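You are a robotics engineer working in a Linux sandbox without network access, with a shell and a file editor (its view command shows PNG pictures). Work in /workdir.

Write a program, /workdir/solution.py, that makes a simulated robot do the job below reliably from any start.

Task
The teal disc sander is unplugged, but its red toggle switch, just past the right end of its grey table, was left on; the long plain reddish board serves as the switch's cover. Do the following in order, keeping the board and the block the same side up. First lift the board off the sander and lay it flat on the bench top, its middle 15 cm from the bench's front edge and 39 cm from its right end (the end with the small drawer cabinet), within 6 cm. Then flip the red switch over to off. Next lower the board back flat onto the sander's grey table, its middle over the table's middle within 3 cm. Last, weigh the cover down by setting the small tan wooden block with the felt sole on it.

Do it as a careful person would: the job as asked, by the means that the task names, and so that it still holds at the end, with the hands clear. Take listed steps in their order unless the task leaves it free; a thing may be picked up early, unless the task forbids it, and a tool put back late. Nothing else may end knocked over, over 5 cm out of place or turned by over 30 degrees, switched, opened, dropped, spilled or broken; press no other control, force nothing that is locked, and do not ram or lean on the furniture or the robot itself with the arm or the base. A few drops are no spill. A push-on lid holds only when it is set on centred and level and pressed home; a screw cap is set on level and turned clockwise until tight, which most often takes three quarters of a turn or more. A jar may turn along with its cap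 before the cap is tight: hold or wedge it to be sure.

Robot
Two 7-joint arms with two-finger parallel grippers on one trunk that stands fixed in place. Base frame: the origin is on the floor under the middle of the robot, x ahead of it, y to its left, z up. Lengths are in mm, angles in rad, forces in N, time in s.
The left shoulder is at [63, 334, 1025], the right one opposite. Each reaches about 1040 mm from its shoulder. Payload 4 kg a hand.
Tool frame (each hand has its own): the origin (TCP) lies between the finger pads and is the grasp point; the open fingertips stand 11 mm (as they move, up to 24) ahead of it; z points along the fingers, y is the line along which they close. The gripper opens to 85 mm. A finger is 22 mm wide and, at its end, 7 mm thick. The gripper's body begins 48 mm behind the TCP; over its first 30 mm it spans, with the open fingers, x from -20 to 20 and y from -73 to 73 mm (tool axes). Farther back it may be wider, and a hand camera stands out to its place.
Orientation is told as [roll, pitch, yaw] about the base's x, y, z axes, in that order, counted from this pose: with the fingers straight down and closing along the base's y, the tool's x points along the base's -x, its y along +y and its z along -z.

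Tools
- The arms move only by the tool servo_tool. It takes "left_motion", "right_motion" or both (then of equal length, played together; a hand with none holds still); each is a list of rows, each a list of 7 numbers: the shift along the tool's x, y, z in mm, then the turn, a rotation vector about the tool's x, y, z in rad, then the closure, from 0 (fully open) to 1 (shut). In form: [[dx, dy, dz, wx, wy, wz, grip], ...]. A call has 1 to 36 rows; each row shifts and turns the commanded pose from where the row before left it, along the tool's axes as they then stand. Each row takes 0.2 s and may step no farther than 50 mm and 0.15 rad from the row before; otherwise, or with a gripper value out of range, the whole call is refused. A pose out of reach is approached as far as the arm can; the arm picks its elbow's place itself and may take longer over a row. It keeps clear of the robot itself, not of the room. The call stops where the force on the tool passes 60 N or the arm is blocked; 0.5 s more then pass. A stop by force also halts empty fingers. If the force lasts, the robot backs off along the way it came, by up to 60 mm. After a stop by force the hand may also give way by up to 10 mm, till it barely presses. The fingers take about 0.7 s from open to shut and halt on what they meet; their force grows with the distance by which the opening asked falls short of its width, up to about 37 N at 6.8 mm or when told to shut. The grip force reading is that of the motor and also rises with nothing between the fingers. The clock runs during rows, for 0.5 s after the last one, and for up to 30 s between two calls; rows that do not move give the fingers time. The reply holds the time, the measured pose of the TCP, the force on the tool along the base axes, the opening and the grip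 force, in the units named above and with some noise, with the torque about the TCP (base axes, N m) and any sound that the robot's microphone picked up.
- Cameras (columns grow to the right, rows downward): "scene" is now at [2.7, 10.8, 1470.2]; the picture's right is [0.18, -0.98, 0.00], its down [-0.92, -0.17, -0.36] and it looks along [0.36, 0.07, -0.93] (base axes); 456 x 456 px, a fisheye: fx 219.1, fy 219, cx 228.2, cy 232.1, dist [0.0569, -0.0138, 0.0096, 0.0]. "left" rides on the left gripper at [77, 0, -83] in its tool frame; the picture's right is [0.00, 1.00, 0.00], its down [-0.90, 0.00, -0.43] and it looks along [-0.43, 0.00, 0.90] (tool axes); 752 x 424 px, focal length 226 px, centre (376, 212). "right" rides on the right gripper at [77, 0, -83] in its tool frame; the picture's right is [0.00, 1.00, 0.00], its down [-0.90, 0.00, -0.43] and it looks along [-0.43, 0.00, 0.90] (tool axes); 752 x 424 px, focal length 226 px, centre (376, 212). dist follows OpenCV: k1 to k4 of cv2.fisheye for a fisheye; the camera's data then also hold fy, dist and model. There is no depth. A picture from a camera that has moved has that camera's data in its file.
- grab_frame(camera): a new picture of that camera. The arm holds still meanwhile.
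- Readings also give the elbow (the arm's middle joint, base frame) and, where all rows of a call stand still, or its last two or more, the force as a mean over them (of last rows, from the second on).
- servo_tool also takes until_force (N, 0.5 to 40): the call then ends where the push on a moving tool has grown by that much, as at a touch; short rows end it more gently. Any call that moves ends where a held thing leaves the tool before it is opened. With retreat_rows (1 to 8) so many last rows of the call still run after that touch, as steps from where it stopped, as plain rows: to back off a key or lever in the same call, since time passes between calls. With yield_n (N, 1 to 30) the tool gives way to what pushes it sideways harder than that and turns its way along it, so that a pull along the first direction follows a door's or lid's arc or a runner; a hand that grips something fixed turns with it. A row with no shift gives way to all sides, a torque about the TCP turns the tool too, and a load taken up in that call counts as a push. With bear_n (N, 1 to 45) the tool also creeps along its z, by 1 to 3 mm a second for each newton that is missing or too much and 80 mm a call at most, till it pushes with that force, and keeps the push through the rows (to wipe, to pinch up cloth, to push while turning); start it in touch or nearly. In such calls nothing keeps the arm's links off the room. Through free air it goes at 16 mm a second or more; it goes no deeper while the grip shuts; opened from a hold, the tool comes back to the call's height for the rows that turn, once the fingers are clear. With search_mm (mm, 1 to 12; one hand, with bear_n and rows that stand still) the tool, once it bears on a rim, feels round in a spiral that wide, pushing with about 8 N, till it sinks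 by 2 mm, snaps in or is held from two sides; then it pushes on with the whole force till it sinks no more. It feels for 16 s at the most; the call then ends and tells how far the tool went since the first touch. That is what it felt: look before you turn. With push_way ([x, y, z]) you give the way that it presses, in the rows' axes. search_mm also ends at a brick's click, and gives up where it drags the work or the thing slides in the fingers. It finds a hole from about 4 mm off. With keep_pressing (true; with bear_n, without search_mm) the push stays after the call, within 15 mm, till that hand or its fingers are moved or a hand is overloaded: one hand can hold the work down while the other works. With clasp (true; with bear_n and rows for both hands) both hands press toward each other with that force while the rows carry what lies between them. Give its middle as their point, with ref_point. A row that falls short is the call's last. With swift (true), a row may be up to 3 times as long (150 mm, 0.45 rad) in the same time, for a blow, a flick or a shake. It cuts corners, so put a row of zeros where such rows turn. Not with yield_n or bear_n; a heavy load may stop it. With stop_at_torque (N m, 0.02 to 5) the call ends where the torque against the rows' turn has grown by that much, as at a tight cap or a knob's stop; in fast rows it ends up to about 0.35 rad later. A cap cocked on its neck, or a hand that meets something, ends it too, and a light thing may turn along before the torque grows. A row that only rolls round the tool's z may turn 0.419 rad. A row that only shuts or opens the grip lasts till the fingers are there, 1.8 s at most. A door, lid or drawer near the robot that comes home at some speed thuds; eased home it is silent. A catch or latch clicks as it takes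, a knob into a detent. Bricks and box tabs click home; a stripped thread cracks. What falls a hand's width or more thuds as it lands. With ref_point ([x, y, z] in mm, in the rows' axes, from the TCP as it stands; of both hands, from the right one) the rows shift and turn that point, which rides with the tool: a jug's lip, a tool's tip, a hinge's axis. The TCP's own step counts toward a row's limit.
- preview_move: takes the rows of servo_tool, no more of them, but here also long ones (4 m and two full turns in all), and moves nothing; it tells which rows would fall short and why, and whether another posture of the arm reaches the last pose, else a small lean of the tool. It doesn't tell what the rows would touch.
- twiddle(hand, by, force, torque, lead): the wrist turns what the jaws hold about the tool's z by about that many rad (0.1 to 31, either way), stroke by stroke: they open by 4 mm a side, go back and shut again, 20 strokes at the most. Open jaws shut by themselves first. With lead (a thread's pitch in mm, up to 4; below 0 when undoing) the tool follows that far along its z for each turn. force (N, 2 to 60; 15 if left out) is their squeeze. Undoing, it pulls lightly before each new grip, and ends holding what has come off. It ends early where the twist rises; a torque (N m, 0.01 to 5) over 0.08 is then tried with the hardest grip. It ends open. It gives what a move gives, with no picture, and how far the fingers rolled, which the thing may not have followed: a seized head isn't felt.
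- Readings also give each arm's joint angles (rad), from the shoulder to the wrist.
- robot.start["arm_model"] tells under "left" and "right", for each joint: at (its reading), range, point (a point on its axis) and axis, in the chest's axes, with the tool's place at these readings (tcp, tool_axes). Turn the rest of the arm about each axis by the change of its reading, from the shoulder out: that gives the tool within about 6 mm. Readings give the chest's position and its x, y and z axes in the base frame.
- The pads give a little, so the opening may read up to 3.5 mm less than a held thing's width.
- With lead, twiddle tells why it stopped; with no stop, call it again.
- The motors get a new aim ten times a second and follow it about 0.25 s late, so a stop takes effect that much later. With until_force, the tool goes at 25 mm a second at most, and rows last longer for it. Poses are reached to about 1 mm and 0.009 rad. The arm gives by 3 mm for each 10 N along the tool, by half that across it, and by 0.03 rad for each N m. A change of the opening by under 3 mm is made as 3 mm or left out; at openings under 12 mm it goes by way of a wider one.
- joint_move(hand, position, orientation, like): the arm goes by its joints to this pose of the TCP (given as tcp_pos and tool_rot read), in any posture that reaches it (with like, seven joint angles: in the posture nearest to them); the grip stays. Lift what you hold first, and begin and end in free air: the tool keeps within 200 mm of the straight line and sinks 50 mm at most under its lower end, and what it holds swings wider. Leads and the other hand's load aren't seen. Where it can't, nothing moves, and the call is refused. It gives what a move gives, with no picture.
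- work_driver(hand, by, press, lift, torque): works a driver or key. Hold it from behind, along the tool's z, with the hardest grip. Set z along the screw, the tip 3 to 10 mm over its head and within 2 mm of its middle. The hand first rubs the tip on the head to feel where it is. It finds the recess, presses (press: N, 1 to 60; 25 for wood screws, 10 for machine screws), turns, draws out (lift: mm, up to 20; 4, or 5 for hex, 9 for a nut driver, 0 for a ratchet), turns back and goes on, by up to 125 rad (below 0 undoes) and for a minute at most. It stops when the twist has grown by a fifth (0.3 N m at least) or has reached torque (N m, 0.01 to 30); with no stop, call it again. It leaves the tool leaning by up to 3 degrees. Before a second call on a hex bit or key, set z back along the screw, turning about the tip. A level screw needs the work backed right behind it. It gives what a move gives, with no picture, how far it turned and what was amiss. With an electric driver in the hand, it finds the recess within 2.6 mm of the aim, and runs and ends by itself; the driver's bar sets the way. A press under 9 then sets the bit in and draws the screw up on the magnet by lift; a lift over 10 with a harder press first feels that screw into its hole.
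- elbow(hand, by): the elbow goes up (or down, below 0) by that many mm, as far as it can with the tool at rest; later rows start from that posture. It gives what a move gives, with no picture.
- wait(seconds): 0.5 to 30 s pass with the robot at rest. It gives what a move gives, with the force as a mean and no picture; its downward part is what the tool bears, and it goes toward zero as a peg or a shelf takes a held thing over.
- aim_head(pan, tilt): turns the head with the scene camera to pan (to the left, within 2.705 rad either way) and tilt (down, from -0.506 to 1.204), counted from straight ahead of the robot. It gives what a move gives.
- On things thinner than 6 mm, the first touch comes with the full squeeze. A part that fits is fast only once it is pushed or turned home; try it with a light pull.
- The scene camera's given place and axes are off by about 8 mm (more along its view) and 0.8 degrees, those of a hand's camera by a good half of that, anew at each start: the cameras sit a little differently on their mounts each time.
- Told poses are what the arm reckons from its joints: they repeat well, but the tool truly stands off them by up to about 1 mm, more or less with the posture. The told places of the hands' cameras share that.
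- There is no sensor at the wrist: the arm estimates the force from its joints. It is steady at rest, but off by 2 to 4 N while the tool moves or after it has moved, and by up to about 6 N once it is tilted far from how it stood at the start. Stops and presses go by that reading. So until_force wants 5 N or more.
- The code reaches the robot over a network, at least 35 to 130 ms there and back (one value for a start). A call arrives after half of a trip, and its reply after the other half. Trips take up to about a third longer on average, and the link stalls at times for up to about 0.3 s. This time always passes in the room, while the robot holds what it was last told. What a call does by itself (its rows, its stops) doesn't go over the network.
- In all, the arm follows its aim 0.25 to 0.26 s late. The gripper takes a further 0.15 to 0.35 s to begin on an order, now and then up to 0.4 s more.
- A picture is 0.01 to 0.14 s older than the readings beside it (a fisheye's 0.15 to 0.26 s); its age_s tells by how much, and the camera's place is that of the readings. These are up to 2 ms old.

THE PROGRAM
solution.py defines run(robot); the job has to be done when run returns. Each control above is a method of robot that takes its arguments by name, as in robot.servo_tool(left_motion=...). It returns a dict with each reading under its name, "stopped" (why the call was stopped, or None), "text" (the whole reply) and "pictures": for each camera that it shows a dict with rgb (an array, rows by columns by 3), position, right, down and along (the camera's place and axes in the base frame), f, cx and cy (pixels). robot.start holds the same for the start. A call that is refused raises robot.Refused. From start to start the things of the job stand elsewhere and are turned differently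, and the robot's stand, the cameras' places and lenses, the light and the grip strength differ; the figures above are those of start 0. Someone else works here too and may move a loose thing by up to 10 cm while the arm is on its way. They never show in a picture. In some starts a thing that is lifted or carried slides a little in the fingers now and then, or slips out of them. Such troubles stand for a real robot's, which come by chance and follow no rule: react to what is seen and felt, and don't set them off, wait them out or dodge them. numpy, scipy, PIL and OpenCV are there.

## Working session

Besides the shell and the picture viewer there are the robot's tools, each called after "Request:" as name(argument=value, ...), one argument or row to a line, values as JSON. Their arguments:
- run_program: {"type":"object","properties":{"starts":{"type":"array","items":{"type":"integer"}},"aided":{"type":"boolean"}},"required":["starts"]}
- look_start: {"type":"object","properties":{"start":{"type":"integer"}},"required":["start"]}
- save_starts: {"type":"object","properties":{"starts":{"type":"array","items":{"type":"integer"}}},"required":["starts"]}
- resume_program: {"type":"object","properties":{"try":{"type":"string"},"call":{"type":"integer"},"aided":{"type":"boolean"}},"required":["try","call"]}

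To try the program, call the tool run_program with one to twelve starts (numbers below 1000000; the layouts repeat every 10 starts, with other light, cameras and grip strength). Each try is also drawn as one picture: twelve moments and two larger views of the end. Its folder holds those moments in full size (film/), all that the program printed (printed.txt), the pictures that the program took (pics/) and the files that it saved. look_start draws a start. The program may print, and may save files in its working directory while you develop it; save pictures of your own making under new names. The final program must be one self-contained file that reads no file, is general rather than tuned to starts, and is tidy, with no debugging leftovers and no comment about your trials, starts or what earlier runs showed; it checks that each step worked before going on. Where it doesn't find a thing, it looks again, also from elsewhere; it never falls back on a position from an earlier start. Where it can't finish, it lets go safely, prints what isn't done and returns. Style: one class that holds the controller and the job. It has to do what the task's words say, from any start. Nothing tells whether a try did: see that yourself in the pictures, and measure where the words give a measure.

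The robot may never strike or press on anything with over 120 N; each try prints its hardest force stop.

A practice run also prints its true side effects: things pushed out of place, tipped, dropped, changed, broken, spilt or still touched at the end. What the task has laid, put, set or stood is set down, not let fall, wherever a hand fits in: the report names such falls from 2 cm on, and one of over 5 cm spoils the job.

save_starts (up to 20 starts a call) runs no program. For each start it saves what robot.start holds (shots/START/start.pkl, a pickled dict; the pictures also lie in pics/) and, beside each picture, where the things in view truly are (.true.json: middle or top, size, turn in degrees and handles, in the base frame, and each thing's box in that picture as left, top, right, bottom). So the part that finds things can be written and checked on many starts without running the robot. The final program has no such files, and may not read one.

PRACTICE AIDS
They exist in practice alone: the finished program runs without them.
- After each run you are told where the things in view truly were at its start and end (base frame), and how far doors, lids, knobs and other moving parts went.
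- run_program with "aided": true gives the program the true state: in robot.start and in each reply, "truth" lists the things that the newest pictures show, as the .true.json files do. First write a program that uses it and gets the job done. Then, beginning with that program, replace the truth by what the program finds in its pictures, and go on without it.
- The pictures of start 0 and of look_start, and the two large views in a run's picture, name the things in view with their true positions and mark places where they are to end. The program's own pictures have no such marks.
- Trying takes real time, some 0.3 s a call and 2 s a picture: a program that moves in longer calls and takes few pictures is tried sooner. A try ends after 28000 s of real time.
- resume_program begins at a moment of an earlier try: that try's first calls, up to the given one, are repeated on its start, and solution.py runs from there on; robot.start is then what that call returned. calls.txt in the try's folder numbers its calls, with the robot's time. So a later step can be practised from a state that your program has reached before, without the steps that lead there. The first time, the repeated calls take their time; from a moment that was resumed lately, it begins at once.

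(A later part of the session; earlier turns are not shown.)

```bash
cd /workdir && sed -n 420,860p src.py
```

```text
                     for eye, sights, other, others in pairs]
            return np.concatenate([pads, np.concatenate(grain)[:, :2].ravel(), amounts])

        best = np.r_[shift, np.zeros(4)] / units
        for scale in (15.0, 4.0, 1.5):
            best = least_squares(misfits, best, loss="cauchy", f_scale=scale).x
        left_over = np.abs(misfits(best))
        if np.percentile(left_over[:len(points)], 70) > 3 or np.median(left_over) > 2.5:
            return False
        if not self.mount_error:
            self.bench_height += best[6] * units[6]
        self.mount_error[self.hand] = nudge((best * units)[:6])
        for view in views:
            view.eye = view.eye @ self.mount_error[self.hand]
        return True

    # ----------------------------------------------------------- finding things

    @staticmethod
    def silhouette(view, thing, frame):
        """Return the edges that bound a thing in a view, and their lines for rays, in pixels."""
        local = inv(view.eye) @ frame @ pose(thing.middle)
        bounding = (EDGE_SIDES * inv(local)[:3, 3] > thing.shown).sum(axis=1) == 1
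        middles = moved(local, EDGE_SIDES[bounding] * thing.shown)
        spans = (EDGE_AXES[bounding] * thing.shown) @ local[:3, :3].T
        lines = np.cross(middles, spans)
        lines *= (-view.f * np.sign(lines @ local[:3, 3]) / (norm(lines[:, :2], axis=1) + 1e-9))[:, None]
        return middles, spans, lines

    def fit(self, views, thing, guess, slack, freedom):
        """Return the pose, about slack mm from a guess at most, whose outline best fits the views."""
        directions = np.diag(freedom)[np.nonzero(freedom)]
        scales = [view.f / norm(view.eye[:3, 3] - guess[:3, 3]) for view in views]

        def gaps(amounts, sights):
            frame = guess @ nudge(amounts @ directions)
            return [(sight @ self.silhouette(view, thing, frame)[2].T).max(axis=1, initial=-1e3) + 0.5
                    for view, sight in zip(views, sights)]

        amounts = np.zeros(len(directions))
        sights = [rays(view, self.rim(view, thing).spots) for view in views]
        sights = [sight[np.abs(gap) < 2.5 * slack * scale + 6]
                  for sight, gap, scale in zip(sights, gaps(amounts, sights), scales)]
        scales = np.repeat(scales, [len(sight) for sight in sights])
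        for reach in np.geomspace(slack, 1.0, 12):
            gap = np.concatenate(gaps(amounts, sights))
            slopes = np.array([np.concatenate(gaps(amounts + change, sights)) - gap
                               for change in 1e-3 * np.eye(len(amounts))]) / 1e-3
            weighted = slopes * np.clip(1 - (gap / (2 + reach * scales)) ** 2, 0, None) ** 2
            stiffness = weighted @ slopes.T + 30 * np.eye(len(amounts))
            amounts = amounts - np.linalg.solve(stiffness, weighted @ gap + 30 * amounts)
        return guess @ nudge(amounts @ directions)

    def support(self, views, thing, frame):
        """Return the share of a thing's outline, as far as it is in sight, that the views bear out."""
        hits = sighted = 0.0
        for view in views:
            rim = self.rim(view, thing)
            middles, spans, _ = self.silhouette(view, thing, frame)
            points = middles[:, None] + np.linspace(-0.95, 0.95, 20)[:, None] * spans[:, None]
            spots = pixels(view, points)
            lengths = norm(np.gradient(spots, axis=1), axis=-1)
            weights = lengths * (sample(rim.hidden, spots, 1.0) < 0.5) * (points[..., 2] > 20)
            close = 1.5 + 1.2 * view.f / np.maximum(points[..., 2], 20)
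            hits += (weights * (sample(rim.distance, spots, 99) < close)).sum()
            sighted += weights.sum()
        return hits / max(sighted, 70.0 * len(views))

    def best_fit(self, views, thing, guesses, slack, freedom=None):
        """Return the support and the pose of the best of the fits from some guesses."""
        fits = [self.fit(views, thing, guess, slack, freedom or sliding(guess)) for guess in guesses]
        rated = [(self.support(views, thing, fit), fit) for fit in fits]
        return max(rated, key=lambda pair: pair[0], default=(0.0, None))

    def search(self, view, thing, middle, radius, yaws, stance=np.eye(3)):
        """Return the likeliest level poses of a thing, in a square round a middle and at its height."""
        cell = 5.0 if thing is BOARD else 3.0
        shown = np.abs(stance @ thing.shown)
        steps = np.arange(-radius, radius, cell)
        x, y = np.meshgrid(middle[0] + steps, middle[1] + steps)
        points = np.stack([x, y, np.full_like(x, middle[2])], axis=-1)
        votes = np.where(self.mask(view, thing.name), 1.0, -1.0) * ~self.rim(view, thing).hidden
        votes = behind(view, votes, points + (0, 0, shown[2] / 2))
        size = int(norm(shown[:2]) / cell) + 5
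        x, y = np.meshgrid(*[np.arange(-size, size + 1) * cell] * 2)
        scores = []
        for yaw in yaws:
            cos, sin = np.cos(yaw), np.sin(yaw)
            beyond = np.maximum(np.abs(x * cos + y * sin) - shown[0], np.abs(y * cos - x * sin) - shown[1])
            inside, ring = beyond < 0, (beyond > cell) & (beyond < 4 * cell)
            kernel = inside / inside.sum() - 0.7 * ring / ring.sum()
            scores.append(cv2.filter2D(votes, -1, kernel, borderType=cv2.BORDER_CONSTANT))
        best, which = np.max(scores, axis=0), np.argmax(scores, axis=0)
        peaks = np.argwhere((best == ndimage.maximum_filter(best, 15)) & (best > 0.3))
        peaks = sorted(map(tuple, peaks), key=lambda peak: -best[peak])[:3]
        return [pose(points[peak], turn(z=yaws[which[peak]]) @ stance) for peak in peaks]

    def bench_heading(self, view):
        """Return the bench's direction from front to back, by its longest straight edge, or None."""
        top = ndimage.binary_fill_holes(self.mask(view, "lit bench"))
        sharp = norm(np.gradient(view.light), axis=0) > 0.05
        edge = top & ~ndimage.binary_erosion(top) & sharp & ~grown(view.blind, 5)
        points = on_plane(view.eye, rays(view, spots_of(edge)), self.bench_height)[:, :2]
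        points = points[norm(points - view.eye[:2, 3], axis=1) < 900]
        if len(points) < 200:
            return None

        def straightness(yaw):
            depths = points @ (np.cos(yaw), np.sin(yaw))
            counts = np.histogram(depths, np.arange(-1500, 1500, 2))[0].astype(float)
            return ndimage.gaussian_filter1d(counts, 1).max()

        return max(np.arange(-1.3, 1.3, 0.003), key=straightness)

    def find_corner(self, view):
        """Return the pose of the bench's front right corner, or None."""
        yaw = self.bench_heading(view)
        if yaw is None or abs(yaw - heading(self.sander)) > 0.2:
            return None
        below = pose((*view.eye[:2, 3], self.bench_height), turn(z=yaw))
        steps = np.arange(-800.0, 800.0, 2.0)
        grid = moved(below, np.stack(np.broadcast_arrays(steps[:, None], steps, 0.0), axis=-1))
        top, sighted = behind(view, self.mask(view, "lit bench"), grid), behind(view, ~view.blind, grid)

        def first_row(top, sighted):
            share = top.sum(axis=1) / np.maximum(sighted.sum(axis=1), 80)
            begin = max(np.argmax(ndimage.minimum_filter1d(share, 15) > 0.25) - 20, 15)
            row = begin + np.diff(ndimage.gaussian_filter1d(share, 1))[begin:begin + 25].argmax()
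            ends_there = share[row - 15:row - 5].max() < 0.2 < share[row + 5:row + 10].mean()
            return row if ends_there and sighted[row - 15].sum() > 60 else None

        front = first_row(top, sighted)
        if front is None:
            return None
        right = first_row(top[front:front + 200].T, sighted[front:front + 200].T)
        return None if right is None else below @ pose((steps[front], steps[right], 0))

    def spot_sander(self, view):
        """Return the size of the sander's teal body in a view and the sander's rough pose."""
        yaw = self.bench_heading(view)
        teal = spots_of(self.mask(view, "teal") & ~view.blind)
        if yaw is None or len(teal) < 600:
            return 0, None
        body = np.median(on_plane(view.eye, rays(view, teal), self.bench_height + TABLE_HEIGHT), axis=0)
        return len(teal), pose(body, turn(z=yaw)) @ pose((-170, 0, 0))

    def find_table(self, view):
        """Return the pose of the sander's table, which has the teal motor behind it, or None."""
        middle = (*self.sander[:2, 3], self.bench_height + TABLE_HEIGHT)
        motor = box_edges(np.array([30, 20, 0]), 3) + (120, 0, 65)
        guesses = [guess @ pose((-TABLE.middle[0], 0, 0))
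                   for guess in self.search(view, TABLE, middle, 260, [heading(self.corner)])
                   if behind(view, self.mask(view, "teal"), moved(guess, motor)).mean() > 0.5]
        support, table = self.best_fit([view], TABLE, guesses, 15, (30, 30, 0, 0, 0, 0.01))
        return table if support > TABLE.least_support else None

    def find_knob(self, view):
        """Return the switch's red knob in the sander's frame, or None."""
        labels, count = ndimage.label(self.mask(view, "knob") & ~view.blind)
        for blob in sorted((spots_of(labels == 1 + index) for index in range(count)), key=len, reverse=True):
            sight = rays(view, blob.mean(axis=0)[None])
            knob = moved(inv(self.sander), on_plane(view.eye, sight, self.sander[2, 3] + KNOB_HEIGHT))[0]
            if len(blob) > 20 and np.all(np.abs(knob - SWITCH_PIVOT)[:2] < (28, 12)):
                return knob
        return None

    def rests(self, thing):
        """Return the heights of a thing's middle when it lies on the bench and on the sander."""
        cover = 2 * BOARD.half[2] if thing is BLOCK else 0.0
        return self.bench_height + thing.half[2] + np.array([0.0, TABLE_HEIGHT + cover])

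    def lies_flat(self, thing, frame):
        """Tell whether a pose differs from a flat rest by no more than a fit may err."""
        rise = np.abs(frame[2, :2] * thing.half[:2])
        above = frame[2, 3] - self.rests(thing)
        return np.any((above > -12) & (above < 5)) and rise.max() < 9 and tilt(frame) < 0.5

    def find_tipped_block(self, views, near, radius, yaws):
        """Return the support and the pose of a block that lies on its side or its back on the bench."""
        guesses = []
        for view, stance in itertools.product(views, TIPPED_STANCES[:3]):
            middle = (*near[:2], self.bench_height + np.abs(stance[2] @ BLOCK.half))
            guesses += self.search(view, TIPPED_BLOCK, middle, radius, yaws, stance)
        support, frame = self.best_fit(views, TIPPED_BLOCK, guesses, 8)
        if support < TIPPED_BLOCK.least_support:
            return 0.0, None
        facings, woods = [], []
        for view in views:
            facings.append(moved(inv(frame), [view.eye[:3, 3]])[0, 2])
            face = box_edges(BLOCK.half * (0.5, 0.5, 0), 3) + (0, 0, np.sign(facings[-1]) * BLOCK.half[2])
            wood_or_felt = np.where(self.mask(view, BLOCK.name), 1, -1) * self.mask(view, TIPPED_BLOCK.name)
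            woods.append(behind(view, wood_or_felt * ~view.blind, moved(frame, face)).mean())
        wood_on_top = np.dot(facings, woods) / np.abs(facings).sum()
        if wood_on_top < 0:
            frame = frame @ pose(axes=turn(x=np.pi))
        return (support, frame) if tipped(frame) and abs(wood_on_top) > 0.6 else (0.0, None)

    def find(self, views, thing, near, radius):
        """Return the pose of the board or the block, flat or not, that the views bear out, or None."""
        yaws = np.arange(0, np.pi, np.pi / (36 if thing is BOARD else 12))

        def guesses(heights):
            return [guess for height in heights for view in views
                    for guess in self.search(view, thing, (*near[:2], height), radius, yaws)]

        flat_support, flat = self.best_fit(views, thing, guesses(self.rests(thing)), 8)
        if flat_support > 0.85:
            return flat
        if thing is BLOCK:
            support, frame = self.find_tipped_block(views, near, radius, yaws)
            if support > flat_support + 0.1:
                return frame
            if flat_support > 0.5 and norm(flat[:3, 3] - near) < 12:
                return flat
        leans = (-0.5, -0.2, 0.2, 0.5) if thing is BOARD else (0.0,)
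        askew = [guess @ pose(axes=turn(x=lean))
                 for guess in guesses(self.bench_height + np.array([45, 90])) for lean in leans]
        _, frame = self.best_fit(views, thing, askew, 30, FREE)
        rough_fits = [fit for fit in (flat, frame) if fit is not None]
        support, frame = self.best_fit(views, thing, rough_fits, 12, FREE)
        if support > max(flat_support + 0.1, thing.least_support) and not self.lies_flat(thing, frame):
            return frame
        return flat if flat_support > thing.least_support else None

    def grain(self, views, board):
        """Return a picture of the streaks on the board's upper face, as far as the views show them."""
        x, y = np.meshgrid(np.arange(-27.0, 28.0), np.arange(-150.0, 151.0, 2.0))
        points = moved(board, np.stack([x, y, np.full_like(x, BOARD.half[2])], axis=-1))
        grain = np.zeros(x.shape, np.float32)
        for view in views:
            light = behind(view, view.light, points)
            streaks = ndimage.gaussian_filter(light, (3, 0.7)) - ndimage.gaussian_filter(light, (3, 6))
            in_sight = behind(view, self.mask(view, BOARD.name) & ~view.blind, points)
            grain += np.clip(streaks, -0.04, 0.04) * (ndimage.minimum_filter(in_sight, (13, 5)) > 0.5)
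        return grain

    def upside_down(self, views, board):
        """Tell whether the grain, which runs through the board, is the mirror image of what it first was."""
        grain = self.grain(views, board)
        if self.first_grain is None:
            self.first_grain = grain

        def likeness(face):
            return max(cv2.matchTemplate(self.first_grain, turned[:, 3:-3].copy(), cv2.TM_CCOEFF_NORMED).max()
                       for turned in (face, face[::-1, ::-1]))

        return likeness(grain[::-1]) > max(0.5, likeness(grain) + 0.25)

    # ------------------------------------------------------ reach and clearance

    def joints(self, hand, tools):
        """Return the joint angles, elbow up, that put the tool at each of some poses."""
        arm, side = self.arms[hand], SIDES[hand]
        upper, fore, last = arm.links
        wrist = tools[:, :3, 3] - last * tools[:, :3, 2] - arm.shoulder
        span = norm(wrist, axis=1)
        yaw = np.arctan2(wrist[:, 1], wrist[:, 0])
        bend = np.arccos(np.clip((span ** 2 - upper ** 2 - fore ** 2) / (2 * upper * fore), -1, 1))
        pitch = np.arccos(wrist[:, 2] / span) - np.arctan2(fore * np.sin(bend), upper + fore * np.cos(bend))
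        forearm = Rotation.from_euler("ZY", np.c_[yaw, pitch + bend])
        roll, flex, spin = (forearm.inv() * Rotation.from_matrix(tools[:, :3, :3] @ FLANGE)).as_euler("ZYZ").T
        return np.c_[-side * yaw, pitch, np.zeros_like(yaw), bend, side * roll, flex, side * spin]

    def forward(self, hand, joints):
        """Return the tool's pose for each row of joint angles."""
        arm, side = self.arms[hand], SIDES[hand]
        yaw, pitch, _, bend, roll, flex, spin = (joints * (-side, 1, 1, 1, side, 1, side)).T
        upper = Rotation.from_euler("ZY", np.c_[yaw, pitch])
        fore = Rotation.from_euler("ZY", np.c_[yaw, pitch + bend])
        last = fore * Rotation.from_euler("ZYZ", np.c_[roll, flex, spin])
        tools = np.tile(np.eye(4), (len(joints), 1, 1))
        tools[:, :3, :3] = last.as_matrix() @ FLANGE
        tools[:, :3, 3] = arm.shoulder + sum(link.apply((0, 0, length))
                                             for link, length in zip((upper, fore, last), arm.links))
        return tools

    def leeway(self, hand, tools):
        """Return, for each tool pose, the angle that is left to the nearest joint limit."""
        joints, arm = self.joints(hand, tools), self.arms[hand]
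        wrist = tools[:, :2, 3] - arm.links[2] * tools[:, :2, 2] - arm.shoulder[:2]
        overhead = (norm(wrist, axis=1) - 80) / 300
        return np.c_[joints - arm.limits[:, 0], arm.limits[:, 1] - joints, overhead].min(axis=1)

    def gap(self, points, boxes):
        """Return, for each set of points, their least distance from the sander and some posed boxes."""
        local = moved(inv(self.sander), points)
        radius = np.hypot(local[..., 1], local[..., 2] - DRUM_AXIS_HEIGHT)
        gaps = [beside_box(local, *box) for box in FIXED_BOXES]
        gaps += [beside_box(moved(inv(frame), points), *box) for frame, box in boxes]
        gaps += [np.maximum(np.maximum(front - local[..., 0], local[..., 0] - back), radius - size)
                 for front, back, size in DRUMS]
        return np.min(gaps, axis=(0, -1))

    def clutter(self, points):
        """Return, for each set of points, a cost for seeming to lie in the other things on the bench."""
        hits, sightings = np.zeros(points.shape[:-1]), 0.3
        for view in self.recent_views:
            if "other" not in view.masks:
                known = (self.mask(view, "bench") | self.mask(view, "board")).astype(np.uint8)
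                if BLOCK.name in self.seen:
                    paint(known, view, moved(inv(view.eye) @ self.seen[BLOCK.name], box_edges(BLOCK.half, 2)))
                view.masks["other"] = grown(~grown(known, 9), 19) & ~view.blind
            hits = hits + behind(view, view.masks["other"], points)
            sightings = sightings + behind(view, ~view.blind, points)
        x, y, z = np.moveaxis(moved(inv(self.sander), points), -1, 0)
        front = (inv(self.sander) @ self.corner)[0, 3]
        exposed = (x > front) & (np.abs(y) > 175) & (z < HEADROOM - TABLE_HEIGHT)
        return np.sqrt(1 + 2 * (exposed * (hits / sightings) ** 4).sum(axis=-1)) - 1

    def strain(self, hand, tools, points, boxes):
        """Return a cost for each tool pose that grows as a joint limit or an obstacle comes near."""
        leeway, gap = self.leeway(hand, tools), self.gap(moved(tools, points), boxes)
        cost = 4 * np.clip(0.35 - leeway, 0, None) + (np.clip(20 - gap, 0, None) / 10) ** 2
        return np.where((leeway > 0.05) & (gap > 3), cost, np.inf)

    # ------------------------------------------------------------------- moving

    def tool(self):
        return pose(self.state[f"{self.hand}_tcp_pos"], turn(*self.state[f"{self.hand}_tool_rot"]) @ DOWN)

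    def grip_width(self):
        return self.state[f"{self.hand}_grip_width"]

    def servo(self, steps, **options):
        """Play steps of the tool; return why the robot stopped short, if it did."""
        rows = np.c_[steps, np.full(len(steps), 1 - self.opening[self.hand] / OPEN)].tolist()
        for first in range(0, len(rows), 36):
            try:
                self.state = self.robot.servo_tool(**{f"{self.hand}_motion": rows[first:first + 36]}, **options)
            except self.robot.Refused as refusal:
                return f"refused: {refusal}"
            if self.state["stopped"]:
                return self.state["stopped"]
        return None

    def set_opening(self, opening):
        if opening != self.opening[self.hand]:
            self.opening[self.hand] = opening
            self.servo(np.zeros((2, 6)))

    def move(self, way, step, twist=0.13, **options):
        """Lead the tool through some poses; return why the robot stopped short, if it did."""
        poses = along([self.tool(), *way], step, twist)
        steps = inv(poses[:-1]) @ poses[1:]
        return self.servo(np.c_[steps[:, :3, 3], Rotation.from_matrix(steps[:, :3, :3]).as_rotvec()], **options)

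    def go(self, way, step, twist=0.13, **options):
        """Lead the tool through some poses and make sure that it arrives."""
        stopped = self.move(way, step, twist, **options)
        if stopped:
            raise RuntimeError(f"the {self.hand} arm was stopped: {stopped}")
        if not within(self.tool(), way[-1], 8, 0.06):
            raise RuntimeError(f"the {self.hand} arm fell short of its goal")

    def swing(self, tool):
        """Move the arm by its joints to a pose, elbow up; return whether the robot accepted that."""
        angles = Rotation.from_matrix(tool[:3, :3] @ DOWN).as_euler("xyz")
        try:
            self.state = self.robot.joint_move(hand=self.hand, position=tool[:3, 3].tolist(),
                                               orientation=angles.tolist(),
                                               like=self.joints(self.hand, tool[None])[0].tolist())
        except self.robot.Refused:
            return False
        if self.state["stopped"]:
            raise RuntimeError(f"the {self.hand} arm was stopped: {self.state['stopped']}")
        return True

    def travel(self, tool):
        """Take the hand to a pose: up from the shoulder, over all that is on the bench, and down."""
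        step = 40 if self.opening[self.hand] else 20
        ends = self.joints(self.hand, np.array([self.tool(), tool]))
        points = hand_points(self.opening[self.hand])

        def poses(begin, end):
            return self.forward(self.hand, np.linspace(begin, end, 2 + int(np.abs(end - begin).max() / 0.09)))

        for lifts in sorted(itertools.product(np.arange(0, 0.9, 0.08), repeat=2), key=norm):
            tops = ends - np.outer(lifts, np.eye(7)[1])
            across = poses(*tops)
            if moved(across, points)[..., 2].min() > self.bench_height + HEADROOM:
                break
        if lifts[0]:
            self.go(poses(ends[0], tops[0])[1:], step)
        if not self.swing(across[-1]):
            self.go(across[1:], step)
        if lifts[1]:
            self.go(poses(tops[1], ends[1])[1:], step)

    def lookout(self, yaw):
        """Return the hand's pose high before its shoulder, the camera looking ahead."""
        shoulder = self.arms[self.hand].shoulder
        ahead = shoulder + turn(z=yaw + 0.08 * SIDES[self.hand]) @ (575, 0, self.bench_height - shoulder[2])
        return aimed(ahead, self.bench_height + 470, yaw, 0.56)

    def park(self):
        """Take the hand up and out to its side, away from the work and from the other arm."""
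        self.travel(self.lookout(PARKED_OUTWARD * SIDES[self.hand]))
        return True

    def look_at(self, point, side=0.0, slant=0.45, height=380.0, yaw=None):
        """Return a view of a point from as near to the wanted side, slant and height as the arm can."""
        if yaw is None:
            yaw = np.arctan2(*(point - self.arms[self.hand].shoulder)[1::-1])
        changes = sorted(itertools.product(np.linspace(-1.5, 1.5, 13), np.linspace(-0.6, 0.6, 9)),
                         key=lambda change: np.hypot(change[0], 2 * change[1]))
        tools = np.array([aimed(point, self.bench_height + height, yaw + side + aside, slant + flatter)
                          for aside, flatter in changes if -0.3 < slant + flatter < 0.95])
        lowest = moved(tools, hand_points(OPEN))[..., 2].min(axis=1)
        tools[:, 2, 3] += np.clip(self.bench_height + HEADROOM + 10 - lowest, 0, None)
        usable = self.leeway(self.hand, tools) > 0.2
        if not usable.any():
            raise RuntimeError(f"the {self.hand} camera can't be aimed there")
        self.travel(tools[usable.argmax()])
        self.set_opening(OPEN)
        view = self.look()
        self.recent_views = self.recent_views[-5:] + [view]
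        return view

    def engage(self, hand):
        """Make a hand the working one; the first time, calibrate its camera over the bench."""
        if hand != self.hand:
            self.park()
            self.hand = hand
        if hand in self.mount_error:
            return
        sides = [moved(self.sander, [(-20, y, -TABLE_HEIGHT), (60, y / 2, -TABLE_HEIGHT)]) for y in (-280, 280)]
        views = []
        for spot, nearby in sorted(sides, key=lambda side: abs(norm(side[0] - self.arms[hand].shoulder) - 560)):
            views += [self.look_at(spot, 1.2, 0.2, 360), self.look_at(spot, 0, 0.26, 500),
                      self.look_at(spot, -1.2, 0.2, 360), self.look_at(nearby, -0.4, 0.26, 450)]
            if self.calibrate(views):
                return
        self.mount_error[hand] = np.eye(4)

    def nearest_hand(self, point):
        return min(SIDES, key=lambda hand: norm(point - self.arms[hand].shoulder) - 40 * (hand == self.hand))

    # ------------------------------------------------------- planning a transfer

    @staticmethod
    def grips(thing):
```

```bash
cd /workdir && sed -n 860,1304p src.py
```

```text
    def grips(thing):
        """Return the ways to hold a thing: the tool's pose in its frame, the widths and a cost."""
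        ways = []
        if thing is BOARD:
            spots, leans = (0, 55, -55, 108, -108, 118, -118), (0, 0.15, -0.15, 0.3, -0.3, 0.5, -0.5)
            for yaw, spot, lean in itertools.product((np.pi / 2, -np.pi / 2), spots, leans):
                tip = (0, spot, 1.5 + 11 * abs(np.sin(lean)) - thing.half[2])
                ways.append((pose(tip, turn(0, lean, yaw) @ DOWN), 0, 2.5 * abs(lean) + (spot / 130) ** 4))
        else:
            across = [(turn(), 1, 0.0), (turn(z=np.pi / 2), 0, 0.5), (turn(x=np.pi / 2), 2, 0.8)]
            leans = np.arange(24) * np.pi / 12
            for (axes, axis, cost), lean, roll in itertools.product(across, leans, (0, np.pi)):
                ways.append((backed(pose(axes=axes @ turn(0, lean, roll) @ DOWN), -6), axis, cost))
        return [SimpleNamespace(pose=backed(tip, tip_ahead(2 * thing.half[axis])), cost=cost,
                                width=2 * thing.half[axis], opening=min(OPEN, 2 * thing.half[axis] + 26))
                for tip, axis, cost in ways]

    def obstacles(self, thing):
        """Return the posed boxes, besides the sander's body, that a carried thing has to miss."""
        other = BLOCK if thing is BOARD else BOARD
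        boxes = [(self.sander, LEVER_BOX)]
        if other.name in self.seen:
            boxes.append((self.seen[other.name], (-other.half, other.half)))
        return boxes

    def departure(self, thing, begin):
        """Return a lifted thing's first poses: clear of what is beside it, level, and in from the edge."""
        def gap(frame):
            return self.gap(moved(frame, box_edges(thing.half, 33)), self.obstacles(thing))

        clear = raised(begin, 10)
        if gap(clear) < 30:
            clear = max((pose(turn(z=yaw) @ self.sander[:3, 0] * 8) @ clear
                         for yaw in np.arange(8) * np.pi / 4), key=gap)
        level = clear if tipped(begin) else pose(clear[:3, 3], turn(z=heading(begin)))
        short = EDGE_MARGIN - (inv(self.corner) @ begin)[0, 3]
        inward = pose(short * self.corner[:3, 0]) @ level
        return [clear, raised(level, 35), inward] if short > 0 and gap(inward) > 20 else [clear, level]

    def routes(self, thing, departure, end):
        """Return the ways that a thing might be carried, as lists of its poses up to above the end."""
        *first, level = departure
        arrival = raised(end, thing.clearance)
        if turned_over(level, end):
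            return [[first[0], raised(first[0], 15), arrival]]
        side = np.sign(moved(inv(self.sander), [level[:3, 3], end[:3, 3]])[:, 1].sum())
        bend = moved(self.sander, [(-50, 190 * side, 0)])[0]
        half_turned = Rotation.from_matrix([level[:3, :3], end[:3, :3]]).mean().as_matrix()
        detours = [[], [pose(end[:3, 3], level[:3, :3])], [pose(level[:3, 3], end[:3, :3])]]
        detours += [[pose(bend, axes)] for axes in (level[:3, :3], half_turned, end[:3, :3])]
        high = self.rests(thing)[-1] + thing.clearance
        low = max(level[2, 3] - 10, end[2, 3]) + thing.clearance if thing is BOARD else high
        return [[*first, *(raised(stop, height - stop[2, 3]) for stop in (level, *detour, end)), arrival]
                for height in sorted({low, max(low, high)}) for detour in detours]

    def holding_costs(self, thing, hand, grip, frames):
        """Return the cost of taking a thing, or letting it go, with a hand and a grip at some poses."""
        points, tools = hand_points(grip.width, grip.opening), frames @ grip.pose
        costs = np.where((tools[:, 2, 2] < -0.4) & (self.leeway(hand, tools) > 0), grip.cost / 2, np.inf)
        usable = np.isfinite(costs)
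        if usable.any():
            tools, boxes = tools[usable], self.obstacles(thing)
            strain = np.maximum(*[self.strain(hand, backed(tools, by), points, boxes) for by in (0, HOVER)])
            costs[usable] += strain + self.clutter(moved(tools, points)) + 2 * (1 + tools[:, 2, 2])
        return costs

    def resting_costs(self, thing, frames):
        """Return the cost of setting a thing down at some poses, which grows near other things."""
        body = moved(raised(frames, 2), box_edges(thing.half, 17))
        gaps = self.gap(body, self.obstacles(thing))
        return np.where(gaps > 5, np.clip(20 - gaps, 0, None) / 15 + 0.3 * self.clutter(body), np.inf)

    def plan(self, thing, begin, goals):
        """Return the easiest hand, grip and route that take a thing to one of some (cost, pose) goals."""
        ends = np.array([end for _, end in goals])
        end_costs = self.resting_costs(thing, ends) + [cost + 0.2 * apart(begin, end)[1] for cost, end in goals]
        options = []
        for hand, grip in itertools.product(SIDES, self.grips(thing)):
            first = self.holding_costs(thing, hand, grip, begin[None])[0] + 0.5 * (hand != self.hand)
            first += sum(hand == other and within(begin @ grip.pose, tool, 15, 0.2)
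                         for other, tool in self.failed_grips)
            if np.isfinite(first):
                costs = first + self.holding_costs(thing, hand, grip, ends) + end_costs
                options += [(cost, hand, grip, end) for cost, end in zip(costs, ends) if np.isfinite(cost)]

        best, departure = SimpleNamespace(cost=np.inf), self.departure(thing, begin)
        body, boxes = box_edges(thing.half, 17 if thing is BOARD else 3), self.obstacles(thing)
        for cost, hand, grip, end in sorted(options, key=lambda option: option[0])[:150]:
            if cost >= best.cost:
                break
            points = np.concatenate([hand_points(grip.width), moved(inv(grip.pose), body)])
            for route in self.routes(thing, departure, end):
                tools = np.array(route) @ grip.pose
                if not turned_over(begin, end):
                    tools = along(tools, 20, 0.1)
                total = cost + self.strain(hand, tools[2:], points, boxes).max() + 0.004 * len(tools)
                if total < best.cost:
                    total += 0.3 * self.clutter(moved(tools[::2], points)).max()
                if total < best.cost:
                    best = SimpleNamespace(cost=total, hand=hand, grip=grip, route=route, end=end)
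        return best if np.isfinite(best.cost) else None

    def free_places(self, thing, frame):
        """Return poses near a thing in which it might be set down for a while."""
        stances = [np.eye(3), *TIPPED_STANCES] if tipped(frame) else [np.eye(3)]
        side = np.sign(moved(inv(self.sander), [frame[:3, 3]])[0, 1])
        places = [pose((x, side * y, np.abs(stance[2] @ thing.half) - TABLE_HEIGHT), turn(z=yaw) @ stance)
                  for x, y in itertools.product((-60, 30, 120), (210, 320))
                  for yaw in np.arange(12) * np.pi / 6 for stance in stances]
        if thing is BOARD:
            places += [pose((-20, 0, thing.half[2]), turn(z=yaw)) for yaw in (0, np.pi)]
        return [place for place in self.sander @ np.array(places) if not within(place, frame, 20, 0.4)]

    def stopovers(self, thing, frame, goals):
        """Return (cost, pose) places for a fresh grip, rated by the handling that is left from there."""
        places = self.free_places(thing, frame)
        frames = np.array(places + [end for _, end in goals])
        resting = self.resting_costs(thing, frames)
        holding = np.array([self.holding_costs(thing, hand, grip, frames)
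                            for hand, grip in itertools.product(SIDES, self.grips(thing))])
        left = np.array([np.inf] * len(places) + [cost for cost, _ in goals])
        for _ in range(2):
            onward = (holding + resting + left).min(axis=1, keepdims=True)
            left = np.minimum(left, 2 + (holding + onward).min(axis=0))
        return list(zip(left, places))

    def plan_roll(self, board):
        """Return the easiest way for a level hand to roll the board over by an end that overhangs."""
        best = SimpleNamespace(cost=np.inf)
        points = hand_points(2 * BOARD.half[2], ROLL_OPENING)
        for hand, end, first, sense in itertools.product(SIDES, (1, -1), (0, np.pi), (1, -1)):
            tip = pose((0, end * (BOARD.half[1] - 36), 1), turn(x=end * np.pi / 2) @ turn(z=first))
            grip = backed(board @ tip, tip_ahead(2 * BOARD.half[2]))
            rolled = [grip @ pose(axes=turn(z=sense * angle)) for angle in np.linspace(0, np.pi, 4)]
            way = [backed(grip, ROLL_APPROACH), grip, *(raised(tool, 50) for tool in rolled)]
            tools = along([*way, rolled[-1], backed(rolled[-1], ROLL_APPROACH)], 20, 0.1)
            cost = self.strain(hand, tools, points, self.obstacles(BOARD)).max()
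            if cost < best.cost and tilt(board) < 0.05:
                cost += self.clutter(moved(tools[::2], points)).max()
                if cost < best.cost:
                    best = SimpleNamespace(cost=cost, hand=hand, way=way)
        return best

    def rolling_places(self):
        """Return (cost, pose) places on the sander's table from which the board can be rolled over."""
        places = [self.sander @ pose((-20, 0, BOARD.half[2]), turn(z=yaw))
                  for yaw in (0.35, -0.35, np.pi + 0.35, np.pi - 0.35)]
        return [(3 * self.plan_roll(place).cost, place) for place in places]

    # --------------------------------------------------------- handling a thing

    def locate(self, thing):
        """Return a thing's pose, looking first where it was last seen, then along the bench."""
        spots = [(0, 0), (0, -300), (0, 300)] if thing is BOARD else [(0, 320), (0, 0), (0, -350), (100, 550)]
        spots = list(moved(self.sander, [(x, y, -TABLE_HEIGHT) for x, y in spots]))
        if thing.name in self.seen:
            spots.insert(0, self.seen[thing.name][:3, 3])
        for spot in spots:
            self.engage(self.nearest_hand(spot))
            frame = self.find([self.look_at(spot, side) for side in (0.7, -0.7)], thing, spot, 400)
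            if frame is not None and norm(frame[:2, 3] - spot[:2]) > 120:
                spot = frame[:3, 3]
                frame = self.find([self.look_at(spot, side) for side in (-0.7, 0.7)], thing, spot, 300)
            if frame is not None:
                self.seen[thing.name] = frame
                return frame
        raise RuntimeError(f"the {thing.name} is not in sight")

    def look_again(self, thing, frame):
        """Return a thing's pose as seen from close by; raise if it is no longer about there."""
        support, frame = self.best_fit([self.look()], TIPPED_BLOCK if tipped(frame) else thing, [frame], 10)
        if support < 0.45:
            raise RuntimeError(f"the {thing.name} is not where it was")
        return frame

    def take(self, thing, frame, grip):
        """Close the fingers on a thing."""
        self.travel(backed(frame @ grip.pose, HOVER))
        self.set_opening(grip.opening)
        frame = self.look_again(thing, frame)
        tool = frame @ grip.pose
        self.go([backed(tool, HOVER - 5)], 15)
        self.move([tool], 5, until_force=8)
        if not within(self.tool(), tool, 2 + thing.half[2] / 3, 0.05):
            raise RuntimeError(f"the fingers met something on their way to the {thing.name}")
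        if not within(self.look_again(thing, frame), frame, 7, 0.12):
            raise RuntimeError(f"the {thing.name} has moved")
        self.set_down_gently.discard(thing.name)
        self.set_opening(0.0)
        if not self.holds(grip.width):
            raise RuntimeError(f"the fingers did not close squarely on the {thing.name}")

    def holds(self, width):
        return abs(self.grip_width() - width) < 4

    def hold_as_seen(self, held):
        """Return the tool's pose in the frame of the held board, which may have slid or sagged."""
        expected, corners = self.tool() @ inv(held), box_edges(BOARD.half, 2)
        support, frame = self.best_fit([self.look()], BOARD, [expected], 10, (15, 15, 8, 0.15, 0, 0))
        slide = norm(moved(frame, corners) - moved(expected, corners), axis=1).max()
        return inv(frame) @ self.tool() if support > BOARD.least_support and slide > 10 else held

    def lead(self, tool, **options):
        """Take what the hand holds to a pose; if it has to be turned over, do that high above the bench."""
        if turned_over(self.tool(), tool):
            self.travel(tool)
        elif not within(self.tool(), tool, 2, 0.02):
            self.go([tool], 25, 0.08, **options)

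    def lower(self, height):
        """Lower what the hand holds till it rests, with the tool near a height; return whether it does."""
        goal = raised(self.tool(), height - 30 - self.tool()[2, 3])
        for _ in range(3):
            before = self.tool()[2, 3]
            stopped = self.move([goal], 3, until_force=7) or ""
            after = self.tool()[2, 3]
            if "force" not in stopped or after < height + 3 or before - after < 2:
                break
        return "force" in stopped

    def carry(self, thing, plan, trail):
        """Take a held thing along a route, noting the tool's trail, and lower it till it rests."""
        held = plan.grip.pose
        self.go([plan.route[0] @ held], 6)
        for stop in plan.route[1:]:
            trail.append(self.tool())
            self.seen[thing.name] = stop
            self.lead(stop @ held)
            if not self.holds(plan.grip.width):
                raise RuntimeError(f"the {thing.name} has slipped")
            if thing is BOARD and not within(self.tool(), trail[-1], 2, 0.02):
                held = self.hold_as_seen(held)
        if thing is BLOCK and plan.end[2, 3] > self.sander[2, 3]:
            self.look_again(BOARD, self.seen[BOARD.name])
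        tool = plan.end @ held
        self.go([raised(tool, 15)], 8, 0.05)
        if not self.lower(tool[2, 3]):
            raise RuntimeError(f"nothing took the {thing.name}'s weight over")

    def put_back(self, trail):
        """Take what is left between the fingers back along the tool's trail and lower it till it rests."""
        self.servo(np.zeros((3, 6)))
        if self.grip_width() < 5:
            return False
        with contextlib.suppress(RuntimeError):
            for tool in [*trail[:0:-1], raised(trail[0], 10)]:
                self.lead(tool, until_force=15)
        self.lower(trail[0][2, 3])
        return True

    def transfer(self, thing, frame, plan):
        """Pick a thing up, carry it along a route and set it down; on trouble, put it back."""
        self.engage(plan.hand)
        trail = []
        try:
            self.take(thing, frame, plan.grip)
            trail.append(self.tool())
            self.carry(thing, plan, trail)
            self.seen[thing.name] = plan.end
            self.set_down_gently.add(thing.name)
        except RuntimeError:
            self.failed_grips.append((self.hand, frame @ plan.grip.pose))
            if trail and self.put_back(trail):
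                self.seen[thing.name] = frame
            raise
        finally:
            self.set_opening(plan.grip.opening)
            self.move([backed(self.tool(), HOVER)], 20)

    def roll_over(self, roll):
        """Take the board by the faces of its end, roll it by half a turn and set it down again."""
        short, grip, *rolling = roll.way
        self.engage(roll.hand)
        self.set_opening(ROLL_OPENING)
        self.travel(short)
        self.set_down_gently.discard(BOARD.name)
        try:
            self.go([grip], 5, until_force=8)
            self.set_opening(0.0)
            if not self.holds(2 * BOARD.half[2]):
                raise RuntimeError("the fingers did not close squarely on the board's end")
            self.move(rolling, 10, 0.1)
            self.lower(grip[2, 3])
        finally:
            self.set_opening(ROLL_OPENING)
            self.move([backed(self.tool(), ROLL_APPROACH)], 15)

    @staticmethod
    def attempt(step):
        """Repeat a step till it reports that it is done; return whether it did."""
        for _ in range(TRIES):
            try:
                if step():
                    return True
            except RuntimeError as trouble:
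                print(f"Trying again: {trouble}")
        return False

    def beside_table(self, block):
        """Tell whether the block lies on the bench where the cover's end hangs over it, or nearly."""
        _, y, z = moved(inv(self.sander), [block[:3, 3]])[0]
        return z < 0 and abs(y) < BOARD.half[1] + 40

    def hinders(self, block, board):
        """Tell whether the block lies on the board, or would be shut in if the board were put back."""
        on_board = np.all(np.abs(moved(inv(board), [block[:3, 3]])[0]) < BOARD.half + (20, 20, 40))
        return on_board or (self.beside_table(block) and board[2, 3] < self.sander[2, 3])

    def bring(self, thing, goals, arrived):
        """Return whether a thing has been set down where it belongs; if not, take it toward there."""
        frame = self.locate(thing)
        inverted = thing is BOARD and self.upside_down(self.recent_views[-2:], frame)
        if thing.name in self.set_down_gently and arrived(frame) and not inverted:
            return True
        if thing is BOARD and BLOCK.name in self.seen and self.hinders(self.locate(BLOCK), frame):
            thing, frame = BLOCK, self.seen[BLOCK.name]
            goals = [(0.0, place) for place in self.free_places(thing, frame)]
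        elif inverted:
            roll = self.plan_roll(frame)
            if np.isfinite(roll.cost):
                self.roll_over(roll)
                return False
            goals = self.rolling_places()
        plan = self.plan(thing, frame, goals) or self.plan(thing, frame, self.stopovers(thing, frame, goals))
        if plan is not None:
            self.transfer(thing, frame, plan)
        elif thing is BLOCK and self.beside_table(frame) and self.covers(self.seen[BOARD.name]):
            self.attempt(self.lay_board_aside)
        else:
            raise RuntimeError(f"there is no way to move the {thing.name}")
        return False

    # ------------------------------------------------------------------ the job

    def find_sander(self):
        """Look out with each hand in turn and find roughly where the sander stands."""
        for yaw in (0.0, -0.8, 0.8):
            sightings = []
            for self.hand in SIDES:
                if self.swing(self.lookout(yaw)):
                    sightings.append(self.spot_sander(self.look()))
                    self.park()
            self.sander = max(sightings, key=lambda sighting: sighting[0], default=(0, None))[1]
            if self.sander is not None:
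                return True
        return False

    def survey(self):
        """Measure the bench's corner, till two views agree on it, and the sander's table."""
        self.engage(self.nearest_hand(moved(self.sander, [(0, -120, 0)])[0]))
        views, corners = [], []
        for x, y in ((60, -120), (60, -280), (120, -420), (0, -200), (0, 0), (120, 60)):
            spot = moved(self.sander, [(x, y, -TABLE_HEIGHT)])[0]
            views.append(self.look_at(spot, slant=AIM_BELOW, height=450, yaw=heading(self.sander)))
            corner = self.find_corner(views[-1])
            if corner is not None:
                if any(within(corner, other, 20, 0.03) for other in corners):
                    self.corner = corner
                corners.append(corner)
            for view in views if self.corner is not None else []:
                table = self.find_table(view)
                if table is not None:
                    self.sander = table
                    return True
        return False

    def lay_board_aside(self):
        """Return whether the board lies at its place on the bench; if not, take it there."""
        place = self.corner @ pose((*ASIDE, BOARD.half[2]))
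        goals = [(norm(shift) / 60, place @ pose(shift, turn(z=yaw)))
                 for shift in ((0, 0, 0), (-22, -10, 0)) for yaw in np.arange(24) * np.pi / 12]
        return self.bring(BOARD, goals, lambda board: tilt(board) < 0.05 and within(board, place, 45, np.inf))

    def switch_off(self):
        """Return whether the switch shows off; if not, push its knob toward the front with shut fingers."""
        spot = moved(self.sander, [SWITCH_PIVOT])[0]
        self.engage(self.nearest_hand(spot))
        for side in (0.0, 0.8, -0.8):
            knob = self.find_knob(self.look_at(spot, side, slant=0.15, yaw=heading(self.sander)))
            if knob is not None:
                break
        else:
            raise RuntimeError("the switch is not in sight")
        if knob[0] < SWITCH_PIVOT[0] - 5:
            return True

        tips = [knob + offset for offset in ((27, 0, 50), (27, 0, -8), (-8, 0, -8))]
        yaws = np.add.outer((np.pi / 2, -np.pi / 2), (0, 0.3, -0.3)).ravel()
        strokes = [backed(self.sander @ [pose(tip, turn(*angles) @ DOWN) for tip in tips], tip_ahead(0))
                   for angles in itertools.product((0, 0.15, -0.15), (0, 0.2, -0.2, 0.4, -0.4), yaws)]
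        costs = [self.strain(self.hand, stroke, hand_points(0), []).max() + 1 + stroke[0, 2, 2]
                 + 1 - abs(stroke[0, :3, 1] @ self.sander[:3, 0]) for stroke in strokes]
        if not np.isfinite(min(costs)):
            raise RuntimeError("the switch is out of reach")
        above, beside, over = strokes[np.argmin(costs)]
        self.set_opening(0.0)
        self.travel(above)
        try:
            self.go([beside], 5, until_force=8)
            self.move([over], 3, until_force=35)
            self.move([raised(along([over, beside], 7, 1)[1], 4)], 5)
        finally:
            self.move([raised(self.tool(), 55)], 15)
        return False

    def covers(self, board):
        """Tell whether the board lies flat on the table's middle and reaches over the switch."""
        offset = moved(inv(self.sander), [board[:3, 3]])[0] - (0, 0, BOARD.half[2])
        return tilt(board) < 0.05 and norm(offset) < 18 and abs(board[:3, 1] @ self.sander[:3, 1]) > 0.98

    def cover_switch(self):
        """Return whether the board lies back on the sander's table; if not, take it there."""
        goals = [(0.0, self.sander @ pose((-2, 0, BOARD.half[2]), turn(z=yaw))) for yaw in (0, np.pi)]
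        return self.bring(BOARD, goals, self.covers)

    def weighs_down(self, block):
        """Tell whether the block stands on the board, on its sole and over the table."""
        offset = moved(inv(self.seen[BOARD.name]), [block[:3, 3]])[0] - (0, 0, BOARD.half[2] + BLOCK.half[2])
        return tilt(block) < 0.1 and np.all(np.abs(offset) < (15, 70, 6))

    def weigh_down(self):
        """Return whether the board is still in place with the block on it; if not, see to that."""
        if not self.cover_switch():
            return False
        board = self.seen[BOARD.name]
        goals = [(abs(y) / 20, board @ pose((0, y, BOARD.half[2] + BLOCK.half[2]), turn(z=yaw)))
                 for y in (0, 40, -40) for yaw in np.arange(16) * np.pi / 8]
        return self.bring(BLOCK, goals, self.weighs_down)

    def run(self):
        """Take the steps in their order, park the hand and tell what is left undone."""
        steps = [("finding the sander", self.find_sander),
                 ("measuring the bench and the sander's table", self.survey),
                 ("laying the board on the bench", self.lay_board_aside),
                 ("flipping the switch to off", self.switch_off),
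                 ("laying the board back on the sander's table", self.cover_switch),
                 ("weighing the board down there with the block", self.weigh_down)]
        while steps and self.attempt(steps[0][1]):
            steps.pop(0)
        self.attempt(self.park)
        print("Not done: " + "; ".join(name for name, _ in steps) if steps else "The job is done.")


def run(robot):
    SanderJob(robot).run()
```

Request:
run_program(
  starts=[70,71,73,77],
  aided=true,
)

```text
start 70: the program ran to its end; ended at 428 s after 172 calls; force stops 0; side effects: none; picture: runs/023_start70/film.png
truly, at the start (base frame, mm): plain mahogany board middle [558.0, -53.0, 1016.0], turned 0.0 degrees; sander table top [590.0, -50.0, 1010.0], turned 0.0 degrees; felt polishing block middle [744.0, 300.0, 894.0], turned -60.0 degrees; sanding disc middle [654.0, -50.0, 1015.0], turned to 0.0 degrees (shut 0.0, open 360.0); wax tin middle [580.0, 204.0, 895.0], turned -90.0 degrees
truly, at the end (base frame, mm): plain mahogany board middle [576.0, -307.0, 886.0], turned 90.0 degrees; side bench top top [738.0, 30.0, 880.0], turned -90.0 degrees; sander switch middle [632.0, -172.0, 966.0], turned to 24.0 degrees (shut -24.0, open 24.0); sander table top [590.0, -50.0, 1010.0], turned 0.0 degrees; felt polishing block middle [744.0, 300.0, 894.0], turned -60.0 degrees; wood offcut middle [520.0, -620.0, 891.0], turned -82.0 degrees; wood offcut middle [533.0, -576.0, 891.0], turned -122.0 degrees
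truly, parts that move: sanding disc turns from 0 (shut) to 360 (open) degrees: 0 at the start, 0 to 0 on the way, 0 at the end; sander switch turns from -24 (shut) to 24 (open) degrees: 24 at the start, 24 to 24 on the way, 24 at the end; top second small parts cabinet drawer slides from 0 (shut) to 125 (open) mm: 0 at the start, 0 to 0 on the way, 0 at the end; right side bench drawer slides from 0 (shut) to 385 (open) mm: 0 at the start, 0 to 0 on the way, 0 at the end; top left small parts cabinet drawer slides from 0 (shut) to 125 (open) mm: 0 at the start, 0 to 0 on the way, 0 at the end; top third small parts cabinet drawer slides from 0 (shut) to 125 (open) mm: 0 at the start, 0 to 0 on the way, 0 at the end; water sprayer trigger turns from 0 (shut) to 20 (open) degrees: -0 at the start, -0 to -0 on the way, -0 at the end; left side bench drawer slides from 0 (shut) to 385 (open) mm: 0 at the start, 0 to 0 on the way, 0 at the end
Trying again: the board is not where it was
The result True True

start 71: the program ran to its end; ended at 508 s after 194 calls; force stops 0; side effects: none; picture: runs/023_start71/film.png
truly, at the start (base frame, mm): plain mahogany board middle [326.0, -544.0, 1016.0], turned -45.0 degrees; side bench top top [473.0, -571.0, 880.0], turned -135.0 degrees; sander table top [311.0, -523.0, 1010.0], turned -45.0 degrees; felt polishing block middle [656.0, -279.0, 894.0], turned 134.0 degrees; sanding disc middle [357.0, -569.0, 1015.0], turned to 0.0 degrees (shut 0.0, open 360.0); wax tin middle [489.0, -331.0, 895.0], turned -135.0 degrees; oil pot middle [680.0, -182.0, 910.0], turned -45.0 degrees; mixing cup middle [772.0, -90.0, 910.0], turned -45.0 degrees
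truly, at the end (base frame, mm): plain mahogany board middle [99.0, -689.0, 886.0], turned 15.0 degrees; side bench top top [473.0, -571.0, 880.0], turned -135.0 degrees; sander switch middle [255.0, -639.0, 966.0], turned to 24.0 degrees (shut -24.0, open 24.0); sander table top [311.0, -523.0, 1010.0], turned -45.0 degrees; felt polishing block middle [656.0, -279.0, 894.0], turned 134.0 degrees; sanding disc middle [357.0, -569.0, 1015.0], turned to 0.0 degrees (shut 0.0, open 360.0)
truly, parts that move: sanding disc turns from 0 (shut) to 360 (open) degrees: 0 at the start, 0 to 0 on the way, 0 at the end; right side bench drawer slides from 0 (shut) to 385 (open) mm: 0 at the start, 0 to 0 on the way, 0 at the end; left side bench drawer slides from 0 (shut) to 385 (open) mm: 0 at the start, 0 to 0 on the way, 0 at the end; sander switch turns from -24 (shut) to 24 (open) degrees: 24 at the start, 24 to 24 on the way, 24 at the end; top left small parts cabinet drawer slides from 0 (shut) to 125 (open) mm: 0 at the start, 0 to 0 on the way, 0 at the end; middle left small parts cabinet drawer slides from 0 (shut) to 125 (open) mm: 0 at the start, 0 to 0 on the way, 0 at the end; top second small parts cabinet drawer slides from 0 (shut) to 125 (open) mm: 0 at the start, 0 to 0 on the way, 0 at the end; middle second small parts cabinet drawer slides from 0 (shut) to 125 (open) mm: 0 at the start, 0 to 0 on the way, 0 at the end
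The result True True

start 73: the program ran to its end; ended at 383 s after 165 calls; force stops 0; side effects: none; picture: runs/023_start73/film.png
truly, at the start (base frame, mm): plain mahogany board middle [471.0, 331.0, 1016.0], turned 45.0 degrees; side bench top top [536.0, 508.0, 880.0], turned -45.0 degrees; sander table top [488.0, 346.0, 1010.0], turned 45.0 degrees; felt polishing block middle [193.0, 605.0, 894.0], turned -36.0 degrees; sanding disc middle [534.0, 392.0, 1015.0], turned to 0.0 degrees (shut 0.0, open 360.0); wax tin middle [308.0, 512.0, 895.0], turned -45.0 degrees; oil pot middle [160.0, 703.0, 910.0], turned 45.0 degrees
truly, at the end (base frame, mm): plain mahogany board middle [663.0, 157.0, 886.0], turned 90.0 degrees; sander switch middle [604.0, 290.0, 966.0], turned to 24.0 degrees (shut -24.0, open 24.0); sander table top [488.0, 346.0, 1010.0], turned 45.0 degrees; wax tin middle [308.0, 512.0, 895.0], turned -45.0 degrees; sanding disc middle [534.0, 392.0, 1015.0], turned to 0.0 degrees (shut 0.0, open 360.0)
truly, parts that move: sanding disc turns from 0 (shut) to 360 (open) degrees: 0 at the start, 0 to 0 on the way, 0 at the end; sander switch turns from -24 (shut) to 24 (open) degrees: 24 at the start, 24 to 24 on the way, 24 at the end; right side bench drawer slides from 0 (shut) to 385 (open) mm: 0 at the start, 0 to 0 on the way, 0 at the end; top left small parts cabinet drawer slides from 0 (shut) to 125 (open) mm: 0 at the start, 0 to 0 on the way, 0 at the end; middle left small parts cabinet drawer slides from 0 (shut) to 125 (open) mm: 0 at the start, 0 to 0 on the way, 0 at the end; top second small parts cabinet drawer slides from 0 (shut) to 125 (open) mm: 0 at the start, 0 to 0 on the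 way, 0 at the end; middle second small parts cabinet drawer slides from 0 (shut) to 125 (open) mm: 0 at the start, 0 to 0 on the way, 0 at the end; bottom left small parts cabinet drawer slides from 0 (shut) to 125 (open) mm: 0 at the start, 0 to 0 on the way, 0 at the end
The result True True

start 77: the program ran to its end; ended at 404 s after 162 calls; force stops 0; side effects: none; picture: runs/023_start77/film.png
truly, at the start (base frame, mm): plain mahogany board middle [668.0, -50.0, 1016.0], turned 0.0 degrees; side bench top top [788.0, 30.0, 880.0], turned -90.0 degrees; sander switch middle [682.0, -172.0, 966.0], turned to 24.0 degrees (shut -24.0, open 24.0); sander table top [640.0, -50.0, 1010.0], turned 0.0 degrees; felt polishing block middle [518.0, 386.0, 894.0], turned -58.0 degrees; wax tin middle [591.0, 260.0, 895.0], turned -90.0 degrees; sanding disc middle [704.0, -50.0, 1015.0], turned to 0.0 degrees (shut 0.0, open 360.0)
truly, at the end (base frame, mm): plain mahogany board middle [605.0, -320.0, 886.0], turned -150.0 degrees; side bench top top [788.0, 30.0, 880.0], turned -90.0 degrees; sander switch middle [682.0, -172.0, 966.0], turned to 24.0 degrees (shut -24.0, open 24.0); sander table top [640.0, -50.0, 1010.0], turned 0.0 degrees; felt polishing block middle [518.0, 386.0, 894.0], turned -58.0 degrees
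truly, parts that move: sander switch turns from -24 (shut) to 24 (open) degrees: 24 at the start, 24 to 24 on the way, 24 at the end; sanding disc turns from 0 (shut) to 360 (open) degrees: 0 at the start, -7.5 to 24.8 on the way, 24.7 at the end; top second small parts cabinet drawer slides from 0 (shut) to 125 (open) mm: 0 at the start, 0 to 0 on the way, 0 at the end; right side bench drawer slides from 0 (shut) to 385 (open) mm: 0 at the start, 0 to 0 on the way, 0 at the end; top left small parts cabinet drawer slides from 0 (shut) to 125 (open) mm: 0 at the start, 0 to 0 on the way, 0 at the end; middle second small parts cabinet drawer slides from 0 (shut) to 125 (open) mm: 0 at the start, 0 to 0 on the way, 0 at the end; water sprayer trigger turns from 0 (shut) to 20 (open) degrees: -0 at the start, -0 to -0 on the way, -0 at the end; left side bench drawer slides from 0 (shut) to 385 (open) mm: 0 at the start, 0 to 0 on the way, 0 at the end
The result True True
```

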